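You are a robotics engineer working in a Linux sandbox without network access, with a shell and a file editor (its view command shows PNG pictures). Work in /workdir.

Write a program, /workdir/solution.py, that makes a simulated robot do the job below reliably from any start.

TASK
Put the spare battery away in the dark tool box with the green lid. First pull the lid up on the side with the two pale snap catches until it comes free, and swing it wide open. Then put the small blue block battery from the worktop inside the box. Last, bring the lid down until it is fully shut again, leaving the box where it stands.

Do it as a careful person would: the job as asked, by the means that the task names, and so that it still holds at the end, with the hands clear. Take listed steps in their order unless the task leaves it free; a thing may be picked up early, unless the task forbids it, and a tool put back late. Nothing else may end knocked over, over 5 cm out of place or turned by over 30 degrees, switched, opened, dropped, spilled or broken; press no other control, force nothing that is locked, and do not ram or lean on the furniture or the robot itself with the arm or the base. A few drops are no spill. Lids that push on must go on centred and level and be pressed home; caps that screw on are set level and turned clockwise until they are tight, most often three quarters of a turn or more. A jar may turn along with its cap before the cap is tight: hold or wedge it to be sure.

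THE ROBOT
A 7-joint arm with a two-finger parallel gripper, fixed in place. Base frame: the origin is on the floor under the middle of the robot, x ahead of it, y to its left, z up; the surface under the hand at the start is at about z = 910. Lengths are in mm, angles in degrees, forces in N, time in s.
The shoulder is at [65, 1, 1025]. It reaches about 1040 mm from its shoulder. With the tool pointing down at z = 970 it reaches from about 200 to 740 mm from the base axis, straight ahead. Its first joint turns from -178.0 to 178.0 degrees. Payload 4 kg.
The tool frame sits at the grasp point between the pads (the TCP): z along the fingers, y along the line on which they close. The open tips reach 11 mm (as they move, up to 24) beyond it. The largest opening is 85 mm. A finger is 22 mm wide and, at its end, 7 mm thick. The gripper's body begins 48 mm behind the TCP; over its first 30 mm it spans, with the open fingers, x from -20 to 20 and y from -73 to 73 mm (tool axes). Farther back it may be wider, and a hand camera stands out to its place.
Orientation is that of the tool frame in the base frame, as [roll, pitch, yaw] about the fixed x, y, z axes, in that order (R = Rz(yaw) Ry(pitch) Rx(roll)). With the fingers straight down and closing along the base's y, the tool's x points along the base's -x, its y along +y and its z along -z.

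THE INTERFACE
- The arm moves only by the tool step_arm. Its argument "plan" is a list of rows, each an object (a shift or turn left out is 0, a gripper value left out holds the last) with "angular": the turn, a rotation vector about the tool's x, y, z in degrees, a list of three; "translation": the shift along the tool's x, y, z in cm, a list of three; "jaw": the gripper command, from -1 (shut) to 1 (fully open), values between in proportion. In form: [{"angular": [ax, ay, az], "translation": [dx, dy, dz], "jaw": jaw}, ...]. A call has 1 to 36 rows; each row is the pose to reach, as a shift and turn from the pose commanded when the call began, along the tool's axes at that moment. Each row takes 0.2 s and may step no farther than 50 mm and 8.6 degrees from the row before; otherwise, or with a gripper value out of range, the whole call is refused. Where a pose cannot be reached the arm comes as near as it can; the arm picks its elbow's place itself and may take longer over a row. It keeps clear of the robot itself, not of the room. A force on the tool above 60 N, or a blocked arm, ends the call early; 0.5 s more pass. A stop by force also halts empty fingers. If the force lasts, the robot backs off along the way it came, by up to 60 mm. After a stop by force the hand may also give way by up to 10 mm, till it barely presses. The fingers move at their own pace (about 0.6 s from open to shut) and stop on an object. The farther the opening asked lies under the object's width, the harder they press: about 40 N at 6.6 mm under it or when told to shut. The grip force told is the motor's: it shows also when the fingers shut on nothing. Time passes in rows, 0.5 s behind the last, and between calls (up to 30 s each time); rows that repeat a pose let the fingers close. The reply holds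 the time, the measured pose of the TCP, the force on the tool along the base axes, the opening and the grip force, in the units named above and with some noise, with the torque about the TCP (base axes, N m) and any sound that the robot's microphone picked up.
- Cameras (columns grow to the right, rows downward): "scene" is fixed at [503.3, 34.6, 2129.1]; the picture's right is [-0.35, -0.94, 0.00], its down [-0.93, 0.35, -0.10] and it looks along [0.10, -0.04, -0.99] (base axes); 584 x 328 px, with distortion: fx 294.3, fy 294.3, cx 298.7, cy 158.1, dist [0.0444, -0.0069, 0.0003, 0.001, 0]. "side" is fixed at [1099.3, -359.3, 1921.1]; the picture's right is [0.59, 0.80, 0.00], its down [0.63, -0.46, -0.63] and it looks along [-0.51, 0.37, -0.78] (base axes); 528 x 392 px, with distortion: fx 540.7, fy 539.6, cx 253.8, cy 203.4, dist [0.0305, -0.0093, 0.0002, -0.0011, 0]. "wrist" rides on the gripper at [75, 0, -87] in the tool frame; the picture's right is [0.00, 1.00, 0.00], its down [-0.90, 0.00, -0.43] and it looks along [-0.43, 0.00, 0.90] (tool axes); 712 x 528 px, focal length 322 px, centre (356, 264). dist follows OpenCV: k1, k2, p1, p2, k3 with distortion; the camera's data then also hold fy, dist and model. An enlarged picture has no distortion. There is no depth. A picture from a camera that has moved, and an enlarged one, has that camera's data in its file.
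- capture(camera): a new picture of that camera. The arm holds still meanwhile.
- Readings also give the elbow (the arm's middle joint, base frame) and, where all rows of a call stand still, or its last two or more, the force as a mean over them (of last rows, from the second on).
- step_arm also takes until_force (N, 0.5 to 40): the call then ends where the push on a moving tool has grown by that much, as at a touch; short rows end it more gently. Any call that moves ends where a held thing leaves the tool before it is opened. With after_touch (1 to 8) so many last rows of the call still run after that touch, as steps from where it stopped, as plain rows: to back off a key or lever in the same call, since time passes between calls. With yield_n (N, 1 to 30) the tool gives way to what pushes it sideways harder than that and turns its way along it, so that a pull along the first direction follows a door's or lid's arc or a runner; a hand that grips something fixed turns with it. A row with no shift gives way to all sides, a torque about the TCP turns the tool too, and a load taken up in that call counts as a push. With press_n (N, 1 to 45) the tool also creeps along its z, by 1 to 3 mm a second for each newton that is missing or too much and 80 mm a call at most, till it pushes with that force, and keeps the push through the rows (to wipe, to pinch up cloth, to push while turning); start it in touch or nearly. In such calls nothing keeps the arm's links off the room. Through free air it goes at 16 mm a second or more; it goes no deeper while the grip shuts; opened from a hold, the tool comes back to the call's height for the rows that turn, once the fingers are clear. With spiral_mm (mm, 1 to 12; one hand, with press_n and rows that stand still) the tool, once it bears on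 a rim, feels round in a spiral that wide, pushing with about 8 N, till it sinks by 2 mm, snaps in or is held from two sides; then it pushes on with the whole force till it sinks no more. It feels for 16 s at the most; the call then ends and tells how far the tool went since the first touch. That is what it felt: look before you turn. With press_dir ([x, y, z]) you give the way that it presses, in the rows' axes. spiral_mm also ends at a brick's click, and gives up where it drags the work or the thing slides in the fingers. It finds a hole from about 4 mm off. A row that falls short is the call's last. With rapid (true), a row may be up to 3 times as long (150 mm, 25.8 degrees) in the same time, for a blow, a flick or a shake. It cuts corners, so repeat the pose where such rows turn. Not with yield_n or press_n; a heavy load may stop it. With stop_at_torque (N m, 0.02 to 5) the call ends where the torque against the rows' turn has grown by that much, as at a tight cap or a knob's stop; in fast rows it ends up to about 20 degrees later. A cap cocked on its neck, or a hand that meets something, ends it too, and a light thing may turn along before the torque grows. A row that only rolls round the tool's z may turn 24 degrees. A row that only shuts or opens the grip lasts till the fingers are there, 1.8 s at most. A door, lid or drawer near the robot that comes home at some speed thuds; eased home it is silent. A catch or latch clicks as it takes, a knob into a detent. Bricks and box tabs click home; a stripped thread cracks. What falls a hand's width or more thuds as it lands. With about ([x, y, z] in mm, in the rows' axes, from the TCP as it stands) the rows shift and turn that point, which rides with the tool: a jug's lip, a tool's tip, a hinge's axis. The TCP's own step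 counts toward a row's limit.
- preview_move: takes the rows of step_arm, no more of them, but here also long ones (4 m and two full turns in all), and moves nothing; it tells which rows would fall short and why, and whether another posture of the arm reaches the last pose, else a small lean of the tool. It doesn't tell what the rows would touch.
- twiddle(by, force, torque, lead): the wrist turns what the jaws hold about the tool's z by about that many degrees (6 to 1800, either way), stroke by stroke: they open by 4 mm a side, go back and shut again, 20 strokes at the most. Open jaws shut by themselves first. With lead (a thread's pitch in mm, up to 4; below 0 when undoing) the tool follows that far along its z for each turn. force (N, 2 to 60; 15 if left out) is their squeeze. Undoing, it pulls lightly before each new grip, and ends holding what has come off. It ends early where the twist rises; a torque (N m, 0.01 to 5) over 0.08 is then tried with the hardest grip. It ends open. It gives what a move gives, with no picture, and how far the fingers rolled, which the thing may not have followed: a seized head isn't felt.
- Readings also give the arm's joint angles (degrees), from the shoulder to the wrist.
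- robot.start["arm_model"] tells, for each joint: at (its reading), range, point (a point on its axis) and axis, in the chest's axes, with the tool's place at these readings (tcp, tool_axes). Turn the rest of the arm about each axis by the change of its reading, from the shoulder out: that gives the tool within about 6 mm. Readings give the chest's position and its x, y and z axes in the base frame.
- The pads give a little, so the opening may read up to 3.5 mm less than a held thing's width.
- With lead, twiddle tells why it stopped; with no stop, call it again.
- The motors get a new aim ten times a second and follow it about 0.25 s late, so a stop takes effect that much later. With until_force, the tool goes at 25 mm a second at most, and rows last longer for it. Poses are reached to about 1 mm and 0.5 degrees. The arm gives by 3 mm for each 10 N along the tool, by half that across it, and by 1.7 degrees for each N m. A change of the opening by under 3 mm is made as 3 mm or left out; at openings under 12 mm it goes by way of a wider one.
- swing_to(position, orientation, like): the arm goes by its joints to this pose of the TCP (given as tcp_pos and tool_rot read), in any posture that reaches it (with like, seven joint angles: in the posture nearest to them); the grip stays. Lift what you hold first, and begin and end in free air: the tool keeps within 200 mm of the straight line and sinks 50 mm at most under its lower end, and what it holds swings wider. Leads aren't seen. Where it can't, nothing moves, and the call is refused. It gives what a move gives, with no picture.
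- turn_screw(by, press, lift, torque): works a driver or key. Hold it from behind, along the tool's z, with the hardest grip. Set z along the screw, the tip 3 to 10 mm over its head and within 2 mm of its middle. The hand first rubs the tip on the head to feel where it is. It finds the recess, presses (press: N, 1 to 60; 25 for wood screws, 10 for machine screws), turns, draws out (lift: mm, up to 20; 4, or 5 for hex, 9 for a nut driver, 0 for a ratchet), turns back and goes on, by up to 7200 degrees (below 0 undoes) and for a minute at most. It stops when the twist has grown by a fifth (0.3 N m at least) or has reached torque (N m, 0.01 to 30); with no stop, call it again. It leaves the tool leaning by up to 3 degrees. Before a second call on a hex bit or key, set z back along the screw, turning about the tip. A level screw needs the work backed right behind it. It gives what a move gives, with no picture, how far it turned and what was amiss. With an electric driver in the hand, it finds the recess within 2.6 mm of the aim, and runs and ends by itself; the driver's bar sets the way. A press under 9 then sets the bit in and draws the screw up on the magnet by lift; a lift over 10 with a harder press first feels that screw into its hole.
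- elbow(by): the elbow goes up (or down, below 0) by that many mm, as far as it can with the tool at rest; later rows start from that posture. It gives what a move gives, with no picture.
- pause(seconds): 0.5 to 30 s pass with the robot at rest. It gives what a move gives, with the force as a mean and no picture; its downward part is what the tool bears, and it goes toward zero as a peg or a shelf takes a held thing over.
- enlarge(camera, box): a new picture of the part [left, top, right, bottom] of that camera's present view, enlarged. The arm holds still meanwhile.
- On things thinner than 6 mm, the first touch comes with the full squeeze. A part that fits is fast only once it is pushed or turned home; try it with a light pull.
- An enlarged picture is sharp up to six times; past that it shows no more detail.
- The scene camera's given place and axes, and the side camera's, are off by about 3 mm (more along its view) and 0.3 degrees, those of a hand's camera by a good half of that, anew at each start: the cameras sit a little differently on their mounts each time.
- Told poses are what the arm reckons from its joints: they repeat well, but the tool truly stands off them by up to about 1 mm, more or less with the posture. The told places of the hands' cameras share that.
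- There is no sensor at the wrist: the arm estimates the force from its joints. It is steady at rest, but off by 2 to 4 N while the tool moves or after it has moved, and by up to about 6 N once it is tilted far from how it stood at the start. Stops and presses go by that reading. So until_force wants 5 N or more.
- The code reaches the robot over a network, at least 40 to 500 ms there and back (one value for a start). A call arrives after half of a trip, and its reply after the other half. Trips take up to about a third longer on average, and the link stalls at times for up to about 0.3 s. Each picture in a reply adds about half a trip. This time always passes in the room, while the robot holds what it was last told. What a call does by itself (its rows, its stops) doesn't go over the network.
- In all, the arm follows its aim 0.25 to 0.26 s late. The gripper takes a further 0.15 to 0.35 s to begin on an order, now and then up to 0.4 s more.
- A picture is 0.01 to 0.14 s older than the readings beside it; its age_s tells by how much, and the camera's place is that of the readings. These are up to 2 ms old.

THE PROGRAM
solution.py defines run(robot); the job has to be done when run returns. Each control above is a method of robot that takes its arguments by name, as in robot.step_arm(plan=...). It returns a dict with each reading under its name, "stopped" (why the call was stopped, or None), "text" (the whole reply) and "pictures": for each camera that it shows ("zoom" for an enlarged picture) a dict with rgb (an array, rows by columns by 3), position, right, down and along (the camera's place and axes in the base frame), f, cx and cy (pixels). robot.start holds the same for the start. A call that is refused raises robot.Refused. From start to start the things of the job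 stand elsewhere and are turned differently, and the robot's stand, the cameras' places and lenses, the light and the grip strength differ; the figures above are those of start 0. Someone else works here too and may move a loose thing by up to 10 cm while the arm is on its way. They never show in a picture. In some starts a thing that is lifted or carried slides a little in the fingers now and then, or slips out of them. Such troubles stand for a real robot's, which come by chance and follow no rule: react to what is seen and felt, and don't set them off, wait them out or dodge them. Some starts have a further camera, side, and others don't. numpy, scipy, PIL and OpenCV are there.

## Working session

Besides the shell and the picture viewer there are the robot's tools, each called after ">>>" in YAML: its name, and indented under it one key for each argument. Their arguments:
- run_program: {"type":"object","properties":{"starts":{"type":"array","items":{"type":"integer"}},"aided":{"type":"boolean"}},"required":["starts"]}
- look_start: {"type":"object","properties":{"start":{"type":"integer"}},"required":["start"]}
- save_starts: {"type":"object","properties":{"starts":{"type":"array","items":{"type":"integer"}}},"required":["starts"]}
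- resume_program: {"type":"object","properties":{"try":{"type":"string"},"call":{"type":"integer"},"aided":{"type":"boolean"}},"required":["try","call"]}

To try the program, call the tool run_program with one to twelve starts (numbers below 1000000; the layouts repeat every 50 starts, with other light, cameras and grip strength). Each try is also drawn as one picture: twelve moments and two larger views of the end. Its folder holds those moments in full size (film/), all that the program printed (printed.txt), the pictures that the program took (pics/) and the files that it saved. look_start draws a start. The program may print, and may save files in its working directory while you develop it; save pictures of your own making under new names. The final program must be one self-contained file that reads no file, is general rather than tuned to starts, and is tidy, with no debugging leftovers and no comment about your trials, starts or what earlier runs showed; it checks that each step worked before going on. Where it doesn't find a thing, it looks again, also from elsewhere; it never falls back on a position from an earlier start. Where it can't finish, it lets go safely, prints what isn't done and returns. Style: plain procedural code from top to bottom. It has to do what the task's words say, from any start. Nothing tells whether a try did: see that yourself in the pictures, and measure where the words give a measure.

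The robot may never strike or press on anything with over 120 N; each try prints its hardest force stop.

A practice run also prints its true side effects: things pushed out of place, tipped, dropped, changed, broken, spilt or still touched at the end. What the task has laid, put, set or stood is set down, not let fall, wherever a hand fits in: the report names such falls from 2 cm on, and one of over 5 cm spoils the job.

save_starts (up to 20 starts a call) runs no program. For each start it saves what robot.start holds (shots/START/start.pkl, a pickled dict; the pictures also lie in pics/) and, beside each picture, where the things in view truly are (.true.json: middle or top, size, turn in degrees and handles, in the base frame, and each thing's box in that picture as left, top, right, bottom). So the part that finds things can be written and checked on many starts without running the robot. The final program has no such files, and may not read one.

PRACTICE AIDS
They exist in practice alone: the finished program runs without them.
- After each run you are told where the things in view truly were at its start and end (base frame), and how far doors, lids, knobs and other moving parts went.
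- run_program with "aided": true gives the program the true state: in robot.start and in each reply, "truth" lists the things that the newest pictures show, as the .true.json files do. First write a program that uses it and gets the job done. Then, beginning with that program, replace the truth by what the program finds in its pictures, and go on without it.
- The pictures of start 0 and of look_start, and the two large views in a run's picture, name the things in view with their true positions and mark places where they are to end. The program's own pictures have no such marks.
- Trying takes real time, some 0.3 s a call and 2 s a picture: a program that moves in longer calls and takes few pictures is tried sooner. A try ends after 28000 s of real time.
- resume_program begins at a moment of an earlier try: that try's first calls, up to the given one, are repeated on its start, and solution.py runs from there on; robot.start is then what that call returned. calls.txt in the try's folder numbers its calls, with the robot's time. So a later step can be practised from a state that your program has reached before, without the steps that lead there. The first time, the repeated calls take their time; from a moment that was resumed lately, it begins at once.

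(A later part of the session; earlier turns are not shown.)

```bash
cd /workdir && ls && ls src dev runs | head -120 && wc -l src/*.py && diff -r src src_v1 | head -600
```

```text
dev
pics
runs
shots
solution.py
solution_v1.py.bak
src
src_bak1
src_v1
start0
dev:
a.png
aid.py
avg.py
b.png
bat.py
bt.py
bundle.py
bundle2.py
c1.txt
c2.txt
cal.py
cov.py
cover.py
cs.py
data.py
e1.py
e2.py
e3.py
e4.py
e5.py
e6.py
f1.py
fake.py
feas.py
final.sh
g1.py
g2.py
gr.py
grid.py
kin.py
lay40.pkl
layouts.pkl
lib.py
m_scene0.png
m_scene1.png
m_side0.png
mk.sh
mkt.sh
mont.py
ns.py
off.py
offs.py
ov.py
plan0.py
ptest.py
q1.py
q2.py
q3.py
q4.py
q5.py
q6.py
rect.py
rt.py
s1.py
shape.py
show.py
summ.py
t.png
t2.png
top.py
tr.sh
trace.py
vb.py
vis.py
why.py
why2.py
wire.py

runs:
002_start1
004_start9
005_start9
006_start9
007_start9
008_start9
009_start9
010_start21
011_start26
012_start17
012_start22
012_start26
012_start29
013_start10
013_start17
013_start26
013_start28
013_start4
014_start0
014_start1
014_start10
014_start11
014_start2
014_start3
014_start4
014_start5
014_start6
014_start7
014_start8
014_start9
015_start12
015_start13
015_start14
015_start15
015_start16
015_start17
015_start18
015_start19
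015_start20
015_start21
015_start22
015_start23
016_start24
016_start25
016_start26
016_start27
016_start28
016_start29
017_start7
018_start7
  113 src/a_head.py
  171 src/b_arm.py
  195 src/c_motion.py
  266 src/d_seeing.py
   72 src/e_grips.py
   99 src/f_battery.py
  320 src/g_job.py
 1236 total
diff -r src/a_head.py src_v1/a_head.py
28d27
< HANDLE = np.array([0.0, 0.0, LID_TOP + 17])
36d34
< PITCHES = (15, 28, 38, 0, 46, -15, -30)   # how far the fingers may lean from the upright to hold the battery
43d40
< LINK_RADII = np.array([58] * 6 + [56, 48, 43, 41, 43, 53, 58, 58, 58])   # from the upper arm to the wrist
diff -r src/b_arm.py src_v1/b_arm.py
133c133
<     return np.minimum((scene_gap(job, angle, links) - LINK_RADII).min(1), own + 10)
---
>     return np.minimum(scene_gap(job, angle, links).min(1) - 58, own + 10)
136,148c136
< def forearm_gap(job, wrists):
<     """About the most room that the forearm has on its way to each wrist place, wherever the elbow goes."""
<     shoulder = job["arm"]["points"][1]
<     upper, fore = np.linalg.norm(np.diff(job["arm"]["points"][1::2], axis=0), axis=1)
<     span, out = np.linalg.norm(wrists - shoulder, axis=1, keepdims=True), unit(wrists - shoulder)
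<     along = ((upper ** 2 - fore ** 2 + span ** 2) / (2 * span)).clip(max=upper)
<     side, swivels = unit(np.cross(Z, out)), np.radians(np.arange(-100, 101, 25))[:, None, None]
<     across = np.cos(swivels) * np.cross(out, side) + np.sin(swivels) * side
<     points = np.linspace(shoulder + along * out + np.sqrt(upper ** 2 - along ** 2) * across, wrists, 8, axis=2)
<     return (scene_gap(job, job["box"][3], points) - LINK_RADII[5:13]).min(2).max(0)
< 
< 
< def posture_for(job, poses, angles):
---
> def posture_for(job, poses, angles, tries=40):
151c139
<     spread = np.array([60, 40, 110, 30, 170, 100, 170]) * job["dice"].uniform(-1, 1, (70, 7))
---
>     spread = np.array([60, 30, 70, 30, 170, 100, 170]) * job["dice"].uniform(-1, 1, (tries, 7))
diff -r src/c_motion.py src_v1/c_motion.py
184,185c184,185
<     for farther, lean in ((1, 0), (1, 0.5), (1.4, 0), (1.8, 0), (1.8, 0.3), (1, 1.5)):
<         postures = plan_look(job, np.reshape(points, (-1, 3)), farther * distance, unit(side) + lean * (Z - X))
---
>     for lean in (0, 0.5, 1.5):
>         postures = plan_look(job, np.reshape(points, (-1, 3)), distance, unit(side) + lean * (Z - X))
diff -r src/e_grips.py src_v1/e_grips.py
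11,13c11,12
<     out = 17 * Y if slant < 80 else 7 * Y - 14 * axes[:, 2]
<     return {"pose": (edge + dipped @ (LIP_BITE * side, 0, over * width / 2) - corner, axes), "out": out,
<             "on lip": True, "width": width, "open": width + 15 / np.cos(np.radians(dip)),
---
>     return {"pose": (edge + dipped @ (LIP_BITE * side, 0, over * width / 2) - corner, axes), "out": 17 * Y,
>             "width": width, "open": width + 15 / np.cos(np.radians(dip)),
18,25c17,22
< def handle_grip(lean, tilt, flip):
<     """The carrying handle between the pads, the tool leaning along it and tilted round it."""
<     tilted = turn(X, tilt)
<     axes = tilted @ turn(Y, -lean) @ tool_axes(-Z, flip * Y)
<     lowest = 11 * abs(axes[2, 0]) + (HANDLE_WIDTH / 2 + 16) * abs(axes[2, 1])
<     tips = HANDLE + (LID_TOP + 3 + lowest - HANDLE[2]) / tilted[2, 2] * tilted[:, 2]
<     return {"pose": (tips - tip_reach(HANDLE_WIDTH) * axes[:, 2], axes), "out": 35 * tilted[:, 2], "on lip": False,
<             "width": HANDLE_WIDTH, "open": HANDLE_WIDTH + 18, "cost": 40 + abs(abs(lean) - 30) / 10 + abs(tilt) / 3}
---
> def handle_grip(side, lean, flip):
>     """The carrying handle between the pads, for where no hand fits in beside the lip."""
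>     axes = turn(Y, -side * lean) @ tool_axes(-Z, flip * Y)
>     tips = np.array([0, 0, LID_TOP + 6 + 11 * np.sin(np.radians(lean))])
>     return {"pose": (tips - tip_reach(HANDLE_WIDTH) * axes[:, 2], axes), "out": 35 * Z,
>             "width": HANDLE_WIDTH, "open": 50, "cost": 40 + abs(lean - 30) / 10}
34,36c31,32
<               itertools.product(both, (68, 72, 76, 80, 83), (-45, -30, -15, 20, 28, 35, 42, 50), both)]
<     grips += [handle_grip(lean, tilt, flip) for lean, tilt, flip in
<               itertools.product((0, 20, -20, 40, -40, 55, -55), (0, 12, -12, 24, -24), both)]
---
>               itertools.product(both, (68, 72, 76, 80), (-45, -30, -15, 20, 28, 35, 42, 50), both)]
>     grips += [handle_grip(side, lean, flip) for side, lean, flip in itertools.product(both, (0, 20, 40, 55), both)]
diff -r src/f_battery.py src_v1/f_battery.py
3,7d2
< def battery_grasp(section, bearing, pitch):
<     """A pinch across the battery, whose section between the pads has this width and height."""
<     return {"width": section[0], "height": section[1], "open": section[0] + 18, "bearing": bearing, "pitch": pitch}
< 
< 
26,41c21,25
< def rough_ways(job, grasp, spots):
<     """For each bearing the two spots where hand and forearm have most room, the best first."""
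<     ways = []
<     for bearing in job["box"][2] + np.arange(0, 360, 15):
<         places, axes = battery_pose(spots[:, :3], grasp["height"], grasp["width"], bearing, grasp["pitch"])
<         wrists = places - WRIST_LENGTH * axes[:, 2]
<         stretch = np.linalg.norm(wrists - 130 * axes[:, 2] - job["arm"]["points"][1], axis=1)
<         stretch = np.maximum(stretch, np.linalg.norm(wrists - job["arm"]["points"][1], axis=1))
<         room = np.minimum(hand_gap(job, job["box"][3], (places, axes), hand_points(grasp["open"])),
<                           forearm_gap(job, wrists))
<         turning = Rotation.from_matrix(job["pose"][1].T @ axes).magnitude()
<         scores = (room.clip(max=20) - spots[:, 3] - (stretch - 620).clip(0) / 20 - 2 * turning
<                   + worktop_margin(job, places - 130 * axes[:, 2]).clip(max=30) / 4)
<         usable = np.flatnonzero((room > 6) & (stretch < 725))
<         ways += [(scores[i], spots[i, :3], bearing) for i in usable[np.argsort(-scores[usable])][:2]]
<     return sorted(ways, key=lambda way: -way[0])
---
> def box_spots(job):
>     """Places on the box's floor, each with its cost."""
>     origin, axes = box_frame(job["box"])
>     return [(origin + axes @ (along, across, BOX_FLOOR), abs(along) / 40)
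>             for along in range(-120, 121, 40) for across in (0, 15)]
46,47c30,31
<     plans = []
<     for score, foot, bearing in rough_ways(job, grasp, spots):
---
>     ways, best = [], None
>     for (foot, cost), bearing in itertools.product(spots, job["box"][2] + np.arange(0, 360, 45)):
50,54c34,41
<         joints, spare = posture_for(job, poses, [job["box"][3]] * len(poses)) if gap > 6 else (None, 0)
<         if joints is not None:
<             score += min(spare, 12) + min(gap - 12, 0) - np.abs(joints - job["joints"]) @ JOINT_LEVERS / 250
<             plans.append((score, foot, poses, joints))
<         if len(plans) == 10:
---
>         stretch = max(np.linalg.norm(place - WRIST_LENGTH * tool[:, 2] - job["arm"]["points"][1])
>                       for place, tool in poses)
>         turning = Rotation.from_matrix(job["pose"][1].T @ poses[0][1]).magnitude()
>         if gap > 6 and stretch < 720:
>             ways.append((min(gap, 20) - cost - max(stretch - 620, 0) / 10 - 2 * turning
>                          + min(worktop_margin(job, poses[0][0]), 30) / 4, foot, poses))
>     for score, foot, poses in sorted(ways, key=lambda way: -way[0])[:14]:
>         if best and best[0] > score + 12:
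56,67c43,47
<     return max(plans, key=lambda plan: plan[0], default=None)
< 
< 
< def box_spots(job):
<     """Places in the open box, each with its cost: on its floor, or as near to that as the arm gets."""
<     origin, axes = box_frame(job["box"])
<     grid = np.mgrid[-120:121:15, -30:46:15, 0:1].reshape(3, -1).T
<     for height in (0, 15, 30, 42):
<         spots = np.column_stack([origin + grid @ axes.T + (BOX_FLOOR + height) * Z, np.abs(grid) @ (0.025, 0.05, 0)])
<         if any(plan_setting_down(job, battery_grasp(BATTERY[1:], 0, pitch), spots) for pitch in PITCHES):
<             return spots
<     return None
---
>         joints, spare = posture_for(job, poses, [job["box"][3]] * len(poses))
>         if joints is not None:
>             score += min(spare, 12) - np.abs(joints - job["joints"]) @ JOINT_LEVERS / 250
>             best = best if best and best[0] > score else (score, foot, poses, joints)
>     return best
80c60
<     """The best grasp of the battery that can also lay it on one of the spots: its first posture, and the way on."""
---
>     """The best grasp of the battery that can also lay it on one of the spots, with its first posture."""
82,83c62,65
<     for quarter, pitch in itertools.product(range(4), PITCHES):
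<         grasp = battery_grasp(battery["size"][[1 - quarter % 2, 2]], battery["yaw"] + 90 * quarter, pitch)
---
>     for quarter, pitch in itertools.product(range(4), (0, 15, 30, 45, -15, -30)):
>         width = battery["size"][1 - quarter % 2]
>         grasp = {"height": battery["size"][2], "width": width, "open": width + 18, "pitch": pitch,
>                  "bearing": battery["yaw"] + 90 * quarter}
86,87c68,69
<             cost = 60 * crowding(picture, battery, poses[-1], grasp["open"]) + grasp["width"] / 3 + abs(pitch - 10) / 8
<             ways.append((min(gap, 15) + min(worktop_margin(job, poses[0][0]), 30) / 4 - cost, grasp, poses))
---
>             ways.append((min(gap, 15) - 60 * crowding(picture, battery, poses[-1], grasp["open"]) - width / 3
>                          - abs(pitch - 10) / 8 + min(worktop_margin(job, poses[0][0]), 30) / 4, grasp, poses))
96c78
<             best = score + min(spare, 12) + onward[0], grasp, joints, onward
---
>             best = score + min(spare, 12) + onward[0], grasp, joints
diff -r src/g_job.py src_v1/g_job.py
70,71c70,71
<             near = np.linalg.norm(aim - picture["position"]) < (620 if in_box(job["box"], aim) else 400)
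<             battery = near and unhidden(picture, outline).all() and see_battery(job, picture)
---
>             well_seen = np.linalg.norm(aim - picture["position"]) < 400 and unhidden(picture, outline).all()
>             battery = well_seen and see_battery(job, picture)
88,89c88,89
<     usable = bare & (room > 60) & (worktop_margin(job, feet) > 50)
<     return np.column_stack([feet, costs])[usable]
---
>     usable = np.flatnonzero(bare & (room > 60) & (worktop_margin(job, feet) > 50))
>     return [(feet[i], costs[i]) for i in usable[np.argsort(costs[usable])][:10]]
125,127c125,126
<     if grip["on lip"]:
<         # The lip is shallow: aim a little past it, so that the fingers come right up to the lid's wall.
<         box[:2] -= 3 * lid_frame(box, start)[1][:2, 1]
---
>     # The lip is shallow: aim a little past it, so that the fingers come right up to the lid's wall.
>     box[:2] -= 3 * (lid_frame(box, start)[1] @ unit(grip["out"]))[:2]
143c142
<     elif not grip["on lip"]:
---
>     elif grip["width"] == HANDLE_WIDTH:
240c239
<     _, grasp, joints, foreseen = plan
---
>     _, grasp, joints = plan
242,243c241,242
<     for places in (spots, spots, np.array([[*battery["foot"], 0]])):
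<         onward = job["load"] is not None and (plan_setting_down(job, grasp, places) or foreseen)
---
>     for places in (spots, spots, [(battery["foot"], 0)]):
>         onward = job["load"] is not None and plan_setting_down(job, grasp, places)
252c251
<     laid, shifts = False, 0
---
>     laid = False
256,257c255
<             # If it was let go at rest in the box and shows nowhere else, the box hides it.
<             return None if laid and in_box(job["box"], job["battery"]) else "the battery was not found"
---
>             return "the battery was not found"
262,264c260
<         spots = box_spots(opened)
<         if spots is None:
<             return "the arm cannot reach into the open box"
---
>         spots = box_spots(job)
266c262
<         if not plan and (inside or shifts == 5):
---
>         if inside and not plan:
269c265
<             # With the lid open the battery cannot be taken from where it lies, so it first goes to a free place.
---
>             # The open lid leaves no room over the battery, so it first goes to a free place.
272c268
<             spots, shifts = free_spots(job, battery), shifts + 1
---
>             spots = free_spots(job, battery)
281,282d276
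<         if laid and job["battery"][2] > BOX_FLOOR and in_box(job["box"], job["battery"]):
<             print("The arm does not reach the box's floor, so the battery was let go a little above it.")
```

```bash
cd /workdir && cat src/a_head.py src/b_arm.py src/c_motion.py
```

```text
"""Open the tool box by the lip between its catches, put the battery in, and shut it.

Lengths are in mm and angles in degrees. The box frame has x along the hinge, y toward
the catches and z up from the floor; the lid frame is the box frame turned with the lid.
"""
import itertools
import warnings

import cv2
import numpy as np
from scipy.optimize import least_squares
from scipy.spatial.transform import Rotation

X, Y, Z = np.eye(3)

WORKTOP = 910.0
TRIVET_TOP = WORKTOP + 24
CLUTTER = WORKTOP + 28      # trivets and the like stay below this
HINGE = np.array([0.0, -106.0, WORKTOP + 124])
RIM = WORKTOP + 124          # where lid and body meet
BOX_FLOOR = WORKTOP + 4
LID_TOP = WORKTOP + 176
FACE = 104.0                 # y of the wall that carries the lip
LIP_Z = WORKTOP + 130
LIP_HALF = 35.0
LIP_THICK = 8.0
LIP_BITE = 8.0               # how far the finger tips reach past the lip's end
HANDLE = np.array([0.0, 0.0, LID_TOP + 17])
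HANDLE_WIDTH = 22.0
SHUT = -0.7                  # a little past the rim, so that the catches take
AJAR = 4.0                   # the least opening that a picture tells from shut
MIRRORED = 0.42              # the lid's image in glass has less than this share of its green
BALANCE = 69.0               # the lid stands by itself at about this angle
WIDE = 105.0                 # the hinge's stop
BATTERY = np.array([45.5, 26.0, 17.0])
PITCHES = (15, 28, 38, 0, 46, -15, -30)   # how far the fingers may lean from the upright to hold the battery
ROLL_RADIUS = 60.0
ROLL_TOP = WORKTOP + 246
POLE_TOP = WORKTOP + 330
CAMERA = np.array([75.0, 0.0, -87.0])
CAMERA_AXES = np.array([[0.0, 1.0, 0.0], [-0.903, 0.0, -0.43], [-0.43, 0.0, 0.903]])   # right, down, along
WRIST_LENGTH = 309.0
LINK_RADII = np.array([58] * 6 + [56, 48, 43, 41, 43, 53, 58, 58, 58])   # from the upper arm to the wrist
SURVEY = np.array([-6.0, -12.0, 0.0, 58.0, 0.0, 86.0, 0.0])   # joint angles for a view of the whole worktop
JOINT_LEVERS = np.array([11.0, 11.0, 8.0, 8.0, 4.5, 4.5, 2.0])   # mm the hand moves for a degree of each


# ---------------------------------------------------------------- geometry

def unit(v):
    v = np.asarray(v, float)
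    return v / np.linalg.norm(v, axis=-1, keepdims=True)


def turn(axis, angle):
    return Rotation.from_rotvec(np.multiply.outer(angle, unit(axis)), degrees=True).as_matrix()


def heading(angle):
    return np.array([np.cos(np.radians(angle)), np.sin(np.radians(angle)), 0.0])


def tool_axes(along, closing):
    """The tool's axes with the fingers along one direction and closing along another."""
    z = unit(along)
    y = unit(closing - z * np.dot(closing, z))
    return np.stack([np.cross(y, z), y, z], axis=1)


def box_frame(box):
    """Origin and axes of the box frame; box is (x, y, yaw, lid angle)."""
    return np.array([box[0], box[1], 0.0]), turn(Z, box[2])


def lid_frame(box, angle):
    origin, axes = box_frame(box)
    swung = turn(X, angle)
    return origin + axes @ (HINGE - swung @ HINGE), axes @ swung


def in_box(box, place):
    origin, axes = box_frame(box)
    return np.all(np.abs((place - origin) @ axes)[:2] < (195, FACE - 5))


def box_change(one, other):
    """About how far the ends of box and lid lie apart in two fits."""
    return np.linalg.norm((one - other) * (1, 1, 3, 3))


def placed(frame, pose):
    return frame[0] + frame[1] @ pose[0], frame[1] @ pose[1]


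def block_gap(points, low, high):
    out = np.maximum(np.asarray(low) - points, points - np.asarray(high))
    return np.linalg.norm(out.clip(0), axis=-1) + out.max(-1).clip(max=0)


def upright_gap(beside, above):
    return np.hypot(beside.clip(0), above.clip(0)) + np.maximum(beside, above).clip(max=0)


def post_gap(points, centre, radius, top):
    return upright_gap(np.linalg.norm(points[..., :2] - centre, axis=-1) - radius, points[..., 2] - top)


def block_edges(xs, ys, zs, step=16):
    lines = [np.linspace(a, b, int(np.ceil(abs(b - a) / step)) + 1) for a, b in (xs, ys, zs)]
    points = np.array(list(itertools.product(*lines)))
    return points[((points == points.min(0)) | (points == points.max(0))).sum(1) >= 2]


# ---------------------------------------------------------------- the arm and what is in its way

def read_arm(start):
    model = start["arm_model"]
    axes, origin = np.array(start["chest axes"]).T, np.array(start["chest position"])
    return {"at": np.array(model["at"]), "range": np.array(model["range"]),
            "points": np.array(model["point"]) @ axes.T + origin,
            "axes": unit(np.array(model["axis"]) @ axes.T),
            "tcp": axes @ model["tcp"] + origin, "tool": axes @ np.array(model["tool_axes"]).T}


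def forward(arm, joints):
    """TCP, tool axes, joint places and joint axes for each row of joint angles."""
    rot, shift = np.tile(np.eye(3), (len(joints), 1, 1)), np.zeros((len(joints), 3))
    places, axes = [], []
    for i in range(7):
        places.append(rot @ arm["points"][i] + shift)
        axes.append(rot @ arm["axes"][i])
        rot = rot @ turn(arm["axes"][i], joints[:, i] - arm["at"][i])
        shift = places[-1] - rot @ arm["points"][i]
    return rot @ arm["tcp"] + shift, rot @ arm["tool"], np.stack(places, 1), np.stack(axes, 1)


def inverse(arm, pose, joints, rounds):
    """Moves each row of joint angles the shortest way to the pose, as the arm itself does."""
    for _ in range(rounds):
        tcp, tool, places, axes = forward(arm, joints)
        twist = Rotation.from_matrix(pose[1] @ tool.transpose(0, 2, 1)).as_rotvec()
        error = np.concatenate([pose[0] - tcp, 200 * twist], axis=1)
        miss = np.linalg.norm(error, axis=1)
        if miss.max() < 0.5:
            break
        jacobian = np.concatenate([np.cross(axes, tcp[:, None] - places), 200 * axes], axis=2)
        gram = jacobian.transpose(0, 2, 1) @ jacobian + 100 * np.eye(6)
        step = np.degrees(jacobian @ np.linalg.solve(gram, error[..., None]))[..., 0]
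        step *= 20 / np.abs(step).max(1, keepdims=True).clip(20)
        joints = np.clip(joints + step, *arm["range"].T)
    return joints, miss < 1.5


def tip_reach(width):
    """How far the finger tips lie beyond the TCP at this opening."""
    return np.sqrt(57.2 ** 2 - (width / 2 - 6) ** 2) - 33.2


def finger_points(width):
    half, tip = width / 2, tip_reach(width)
    one = np.vstack([block_edges((-11, 11), (half, half + 7), (tip - 37, tip)),
                     block_edges((-7, 7), (half + 7, half + 12), (tip - 37, tip - 4), 40)])
    return np.vstack([one, one * (1, -1, 1)])


def hand_points(width):
    """The hand behind its fingers: links, palm, both cameras and the block opposite them."""
    half, tip = width / 2, tip_reach(width)
    knuckle = np.array([0, half + 27, tip - 47])
    elbow = np.array([0, 66, -68 - 20 * (width / 85) ** 2])
    link = np.linspace(knuckle, elbow, 5)
    inner = np.linspace([0, half + 8, tip - 48], [0, 19, -78], 4)
    one = np.vstack([link + 13 * X, link - 13 * X, inner + 18 * X, inner - 18 * X])
    return np.vstack([one, one * (1, -1, 1),
                      block_edges((-20, 20), (-42, 42), (-100, -66), 42),
                      block_edges((-54, -31), (-15, 15), (-118, -82), 24),
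                      block_edges((65, 97), (-13, 13), (-114, -82)),
                      block_edges((50, 78), (-47, 47), (-164, -137), 28)])


def worktop_margin(job, points):
    """How far points lie within the worktop's edges; the kitchen roll marks its corner by the wall."""
    x, y = points[..., 0] - job["roll"][0], points[..., 1] - job["roll"][1]
    return np.minimum.reduce([x + 350, 315 - x, y + 125])


def room_gap(job, points):
    """Distance to the worktop, the kitchen roll, and the wall and shelves behind the roll."""
    roll = job["roll"]
    if roll is None:
        return np.minimum(block_gap(points, (300, -2000, 0), (2000, 2000, POLE_TOP)), points[..., 1] + 520)
    return np.minimum.reduce([
        block_gap(points, (roll[0] - 380, -2000, 0), (2000, 2000, CLUTTER)),
        post_gap(points, roll, ROLL_RADIUS + 5, ROLL_TOP + 5), post_gap(points, roll, 18, POLE_TOP + 5),
        points[..., 1] - (roll[1] - 118), roll[0] + 315 - points[..., 0]])


def box_gap(box, angle, points):
    origin, axes = box_frame(box)
    body = (points - origin) @ axes
    origin, axes = lid_frame(box, angle)
    lid = (points - origin) @ axes
    body[..., 0], lid[..., 0] = np.abs(body[..., 0]), np.abs(lid[..., 0])
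    outline = block_gap(body[..., :2], (-200, -FACE), (200, FACE))
    walls = upright_gap(np.maximum(outline, -15 - outline), body[..., 2] - RIM)
    return np.minimum.reduce([
        walls, block_gap(body, (98, 100, RIM - 30), (142, FACE + 6, RIM)),
        block_gap(lid, (-200, -FACE, RIM), (200, FACE, RIM + 28)),
        block_gap(lid, (-196, -99, RIM), (196, 99, LID_TOP)),
        block_gap(lid, (-72, -12, RIM), (72, 12, LID_TOP + 28)),
        block_gap(lid, (98, 100, RIM), (142, FACE + 6, RIM + 28))])


def stand_gap(points):
    """Distance to the robot's own plate, mast and mast head."""
    return np.minimum.reduce([block_gap(points, (-110, -170, 0), (190, 210, 750)),
                              post_gap(points, (-44, 164), 28, 1510),
                              block_gap(points, (-80, 88, 1505), (52, 245, 1605))])


def scene_gap(job, angle, points):
    if job["box"] is None:
        return np.minimum(room_gap(job, points), block_gap(points, (300, -2000, 0), (2000, 2000, POLE_TOP)))
    return np.minimum(room_gap(job, points), box_gap(job["box"], angle, points))


def hand_gap(job, angle, pose, shape):
    """Least distance from the scene of the hand's points and of the round wrist behind them."""
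    tcp, tool = np.reshape(pose[0], (-1, 1, 3)), np.reshape(pose[1], (-1, 3, 3))
    wrist = tcp + np.arange(-120, -250, -20)[:, None] * tool[:, None, :, 2]
    return np.minimum(scene_gap(job, angle, tcp + shape @ tool.transpose(0, 2, 1)).min(1),
                      scene_gap(job, angle, wrist).min(1) - 39)


def links_gap(job, angle, joints):
    """Least distance of the arm's links from the scene and from the robot itself."""
    tcp, _, places, _ = forward(job["arm"], joints)
    upper = np.linspace(places[:, 1], places[:, 3], 7, axis=1)
    fore = np.linspace(places[:, 3], places[:, 5], 8, axis=1)
    hand = np.linspace(places[:, 5], tcp, 6, axis=1)
    links = np.concatenate([upper[:, 2:], fore, hand[:, :2]], axis=1)
    outer = np.concatenate([fore[:, 5:], hand], axis=1)
    own = np.minimum.reduce([np.linalg.norm(hand[:, 2:, None] - upper[:, None], axis=-1).min((1, 2)) - 140,
                             np.minimum(post_gap(outer, (60, 0), 50, 1070), stand_gap(outer)).min(1) - 90,
                             stand_gap(links).min(1) - 58])
    return np.minimum((scene_gap(job, angle, links) - LINK_RADII).min(1), own + 10)


def forearm_gap(job, wrists):
    """About the most room that the forearm has on its way to each wrist place, wherever the elbow goes."""
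    shoulder = job["arm"]["points"][1]
    upper, fore = np.linalg.norm(np.diff(job["arm"]["points"][1::2], axis=0), axis=1)
    span, out = np.linalg.norm(wrists - shoulder, axis=1, keepdims=True), unit(wrists - shoulder)
    along = ((upper ** 2 - fore ** 2 + span ** 2) / (2 * span)).clip(max=upper)
    side, swivels = unit(np.cross(Z, out)), np.radians(np.arange(-100, 101, 25))[:, None, None]
    across = np.cos(swivels) * np.cross(out, side) + np.sin(swivels) * side
    points = np.linspace(shoulder + along * out + np.sqrt(upper ** 2 - along ** 2) * across, wrists, 8, axis=2)
    return (scene_gap(job, job["box"][3], points) - LINK_RADII[5:13]).min(2).max(0)


def posture_for(job, poses, angles):
    """The joint angles at the first pose from which the arm follows all poses with most to spare."""
    arm, now = job["arm"], job["joints"]
    spread = np.array([60, 40, 110, 30, 170, 100, 170]) * job["dice"].uniform(-1, 1, (70, 7))
    joints = np.vstack([now, np.array([0, 30, 0, 85, 0, 0, 0]) + spread])
    joints, reached = inverse(arm, poses[0], joints, 40)
    first = joints = joints[reached]
    spare = np.full(len(joints), 20.0)
    for pose, angle in zip(poses, angles):
        if not len(joints):
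            break
        moved, reached = inverse(arm, pose, joints, 6)
        limits = np.minimum(moved - arm["range"][:, 0], arm["range"][:, 1] - moved)
        limits[:, 3] = np.minimum(limits[:, 3], moved[:, 3] - 12)
        spare = np.minimum.reduce([spare, limits.min(1), 35 - np.abs(moved - joints).max(1),
                                   links_gap(job, angle, moved) / 2])
        keep = reached & (spare > 3)
        first, joints, spare = first[keep], moved[keep], spare[keep]
    if not len(joints):
        return None, 0.0
    best = np.argmax(spare - 0.02 * np.abs(first - now).sum(1) - 0.03 * np.abs(first[:, [0, 2]]).sum(1))
    return first[best], spare[best]


# ---------------------------------------------------------------- moving

def measured(reply):
    return np.array(reply["tcp_pos"]), Rotation.from_euler("xyz", reply["tool_rot"], degrees=True).as_matrix()


def note(job, reply, aim=None):
    """Keeps the arm's readings; without an aim, the next rows start from the measured pose."""
    job["reply"], job["width"] = reply, reply["width"]
    job["pose"] = aim or measured(reply)
    job["click"] |= "click" in reply["text"]
    job["joints"] = inverse(job["arm"], measured(reply), np.array([reply["joint angles"]]), 5)[0][0]
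    if job["load"] is not None and job["width"] < BATTERY.min() - 6:
        print("The battery slipped out of the fingers.")
        job["load"] = None


def set_opening(job, width):
    note(job, job["robot"].step_arm(plan=[{"jaw": width / 42.5 - 1}] * 3), job["pose"])
    return job["width"]


def move(job, poses, pace=20.0, **stop):
    """Takes the tool through the poses at so many mm a row; tells whether it got to the last."""
    path = [job["pose"]]
    for place, axes in poses:
        last = path[-1]
        twist = Rotation.from_matrix(last[1].T @ axes).as_rotvec(degrees=True)
        rows = int(max(np.linalg.norm(place - last[0]) / pace, np.linalg.norm(twist) / min(pace / 3.5, 8))) + 1
        path += [(last[0] + part * (place - last[0]),
                  last[1] @ Rotation.from_rotvec(part * twist, degrees=True).as_matrix())
                 for part in np.arange(1, rows + 1) / rows]
    for first in range(1, len(path), 36):
        (origin, frame), piece = path[first - 1], path[first:first + 36]
        plan = [{"translation": ((place - origin) @ frame / 10).tolist(),
                 "angular": Rotation.from_matrix(frame.T @ axes).as_rotvec(degrees=True).tolist()}
                for place, axes in piece]
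        reply = job["robot"].step_arm(plan=plan, **stop)
        if reply["stopped"] or "out of reach" in reply["text"]:
            note(job, reply)
            return False
        note(job, reply, piece[-1])
    return True


def moving_shape(job):
    shape = np.vstack([hand_points(job["width"]), finger_points(job["width"])])
    return shape if job["load"] is None else np.vstack([shape, job["load"]])


def posture_gap(job, joints, shape):
    tcp, tool, _, _ = forward(job["arm"], joints)
    angle = 0 if job["box"] is None else job["box"][3]
    return np.minimum(hand_gap(job, angle, (tcp, tool), shape), links_gap(job, angle, joints) + 15), tcp


def joint_line(start, end, step=18):
    return np.linspace(start, end, int(np.abs(end - start) @ JOINT_LEVERS / step) + 2)


def has_room(job, joints, shape, ends):
    """Which postures are clear, the more so the farther from a route's ends, and keep a load over the worktop."""
    gaps, places = posture_gap(job, joints, shape)
    clear = gaps >= (ends[0] - 2 + 0.1 * np.linalg.norm(places[:, None] - ends[1], axis=2)).min(1).clip(max=32)
    if job["load"] is not None:
        clear &= worktop_margin(job, places) >= min(worktop_margin(job, ends[1]).min() - 10, 70)
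    return clear


def grow(job, tree, aim, shape, ends):
    """Extends the nearest branch toward the aim as far as there is room; tells whether it got there."""
    branch = min(tree, key=lambda branch: np.abs(branch[-1] - aim) @ JOINT_LEVERS)
    line = joint_line(branch[-1], aim)
    count = np.argmin(np.append(has_room(job, line[1:], shape, ends), False))
    tree.append(branch + [line[count]])
    return count == len(line) - 1


def tighten(job, route, shape, ends):
    """Nudges the postures of a route one by one to make it shorter, and to keep a load low and far from edges."""
    dice, laden = job["dice"], job["load"] is not None
    for _ in range(500 if laden else 60):
        if len(route) < 3:
            break
        i = dice.integers(1, len(route) - 1)
        before, old, after = route[i - 1:i + 2]
        if not laden and has_room(job, joint_line(before, after), shape, ends).all():
            del route[i]
            continue
        nudged = old + dice.uniform(0, 1, (30, 1)) * ((before + after) / 2 - old)
        nudged += dice.normal(0, 40, (30, 7)) / JOINT_LEVERS
        nudged = np.vstack([old, nudged.clip(*(job["arm"]["range"] + (4, -4)).T)])
        costs = np.sqrt(sum((((nudged - end) * JOINT_LEVERS) ** 2).sum(1) for end in (before, after)))
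        if laden:
            places = forward(job["arm"], nudged)[0]
            costs += places[:, 2] / 2 + (140 - worktop_margin(job, places)).clip(0)
        better = nudged[np.argsort(costs)][:np.sum(costs < costs[0])]
        for new in better[has_room(job, better, shape, ends)][:1] if len(better) else []:
            if has_room(job, np.vstack([joint_line(before, new), joint_line(new, after)]), shape, ends).all():
                route[i] = new
    return route


def in_stages(route):
    """The route with postures put in, so that each swing is short enough to keep to it."""
    return route[:1] + [joints for start, end in zip(route, route[1:]) for joints in joint_line(start, end, 450)[1:]]


def find_route(job, goal):
    """Joint angles to pass through, found by growing a tree of clear ways from each end."""
    start, shape, dice = job["joints"], moving_shape(job), job["dice"]
    ends = posture_gap(job, np.array([start, goal]), shape)
    trees = [[start]], [[goal]]
    for attempt in range(600):
        one, other = trees if attempt % 2 else trees[::-1]
        if attempt:
            aim = start + np.clip(dice.uniform(-0.5, 1.5), 0, 1) * (goal - start) + dice.normal(0, 12 + attempt / 8, 7)
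            grow(job, one, aim.clip(*(job["arm"]["range"] + (4, -4)).T), shape, ends)
        if grow(job, other, one[-1][-1], shape, ends):
            route = trees[0][-1] + trees[1][-1][::-1][1:]
            return in_stages(tighten(job, in_stages(route), shape, ends) if attempt else route)
    return None


def swing(job, joints):
    """Goes straight to the joint angles, or by rows along the same way where the swing is refused."""
    tcp, tool, _, _ = forward(job["arm"], joint_line(job["joints"], joints))
    with warnings.catch_warnings():
        warnings.simplefilter("ignore")
        angles = Rotation.from_matrix(tool[-1]).as_euler("xyz", degrees=True)
    try:
        reply = job["robot"].swing_to(position=tcp[-1].tolist(), orientation=angles.tolist(), like=joints.tolist())
        arrived = not reply["stopped"]
        note(job, reply, (tcp[-1], tool[-1]) if arrived else None)
    except job["robot"].Refused:
        arrived = move(job, zip(tcp[1:], tool[1:]), 40)
    elbows = forward(job["arm"], np.array([job["joints"], joints]))[2][:, 3]
    return arrived and np.linalg.norm(elbows[0] - elbows[1]) < 50


def travel(job, goal):
    """Goes to the joint angles round everything known; a load that is lost on the way ends it."""
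    laden = job["load"] is not None
    for _ in range(6):
        route = find_route(job, goal)
        if route is None:
            return False
        if all(swing(job, joints) and laden == (job["load"] is not None) for joints in route[1:]):
            return True
        if laden and job["load"] is None:
            return False
    return False


def plan_look(job, points, distance, side):
    """Postures, the best first, from which the hand's camera sees the points from about that far and side."""
    arm, dice, count = job["arm"], job["dice"], 6000
    middle = np.mean(points, axis=0)
    toward = unit(unit(side) + dice.normal(size=(count, 3)) * dice.uniform(0.05, 0.7, (count, 1)))
    nearness = dice.uniform(0.75, 1.3, count)
    eyes = middle + toward * distance * nearness[:, None]
    closing = unit(np.cross(toward, dice.normal(size=(count, 3))))
    tool = np.stack([np.cross(toward, closing), closing, -toward], axis=2) @ turn(Y, 7)
    tcp = eyes - tool @ CAMERA
    right, down, along = np.moveaxis((points - eyes[:, None]) @ tool @ CAMERA_AXES.T, 2, 0)
    framed = ((np.abs(right) < along) & (down > -0.78 * along) & (down < 0.08 * along)).mean(1)
    stretch = np.linalg.norm(tcp - WRIST_LENGTH * tool[:, :, 2] - arm["points"][1], axis=1)
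    score = (4 * framed - 2 * np.linalg.norm(toward - unit(side), axis=1) - np.abs(nearness - 1)
             - 10 * ((stretch > 700) | (stretch < 330) | (toward[:, 2] < 0.3)))
    if len(points) == 1:
        sight = np.linspace(eyes, middle, 25, axis=1)
        score -= (25 - box_gap(job["box"], job["box"][3], sight).min(1)).clip(0) / 8
    chosen = np.argsort(dice.uniform(0, 0.7, count) - score)[:150]
    tcp, tool, score = tcp[chosen], tool[chosen], score[chosen]
    joints, reached = inverse(arm, (tcp, tool), np.tile([job["joints"], SURVEY], (75, 1)), 40)
    limits = np.minimum(joints - arm["range"][:, 0], arm["range"][:, 1] - joints).min(1)
    good = reached & (limits > 5) & (posture_gap(job, joints, moving_shape(job))[0] > 32)
    score -= (np.abs(joints - job["joints"]) + np.abs(joints - SURVEY) / 2) @ JOINT_LEVERS / 3000
    return joints[good][np.argsort(-score[good])]


def look(job, points, distance, side):
    """Takes the hand's camera to where it sees the points, and gives its picture."""
    for farther, lean in ((1, 0), (1, 0.5), (1.4, 0), (1.8, 0), (1.8, 0.3), (1, 1.5)):
        postures = plan_look(job, np.reshape(points, (-1, 3)), farther * distance, unit(side) + lean * (Z - X))
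        if len(postures) and travel(job, postures[0]):
            break
    return snapshot(job)


def snapshot(job, camera="wrist"):
    job["robot"].pause(seconds=0.5)
    return job["robot"].capture(camera=camera)["pictures"][camera]
```

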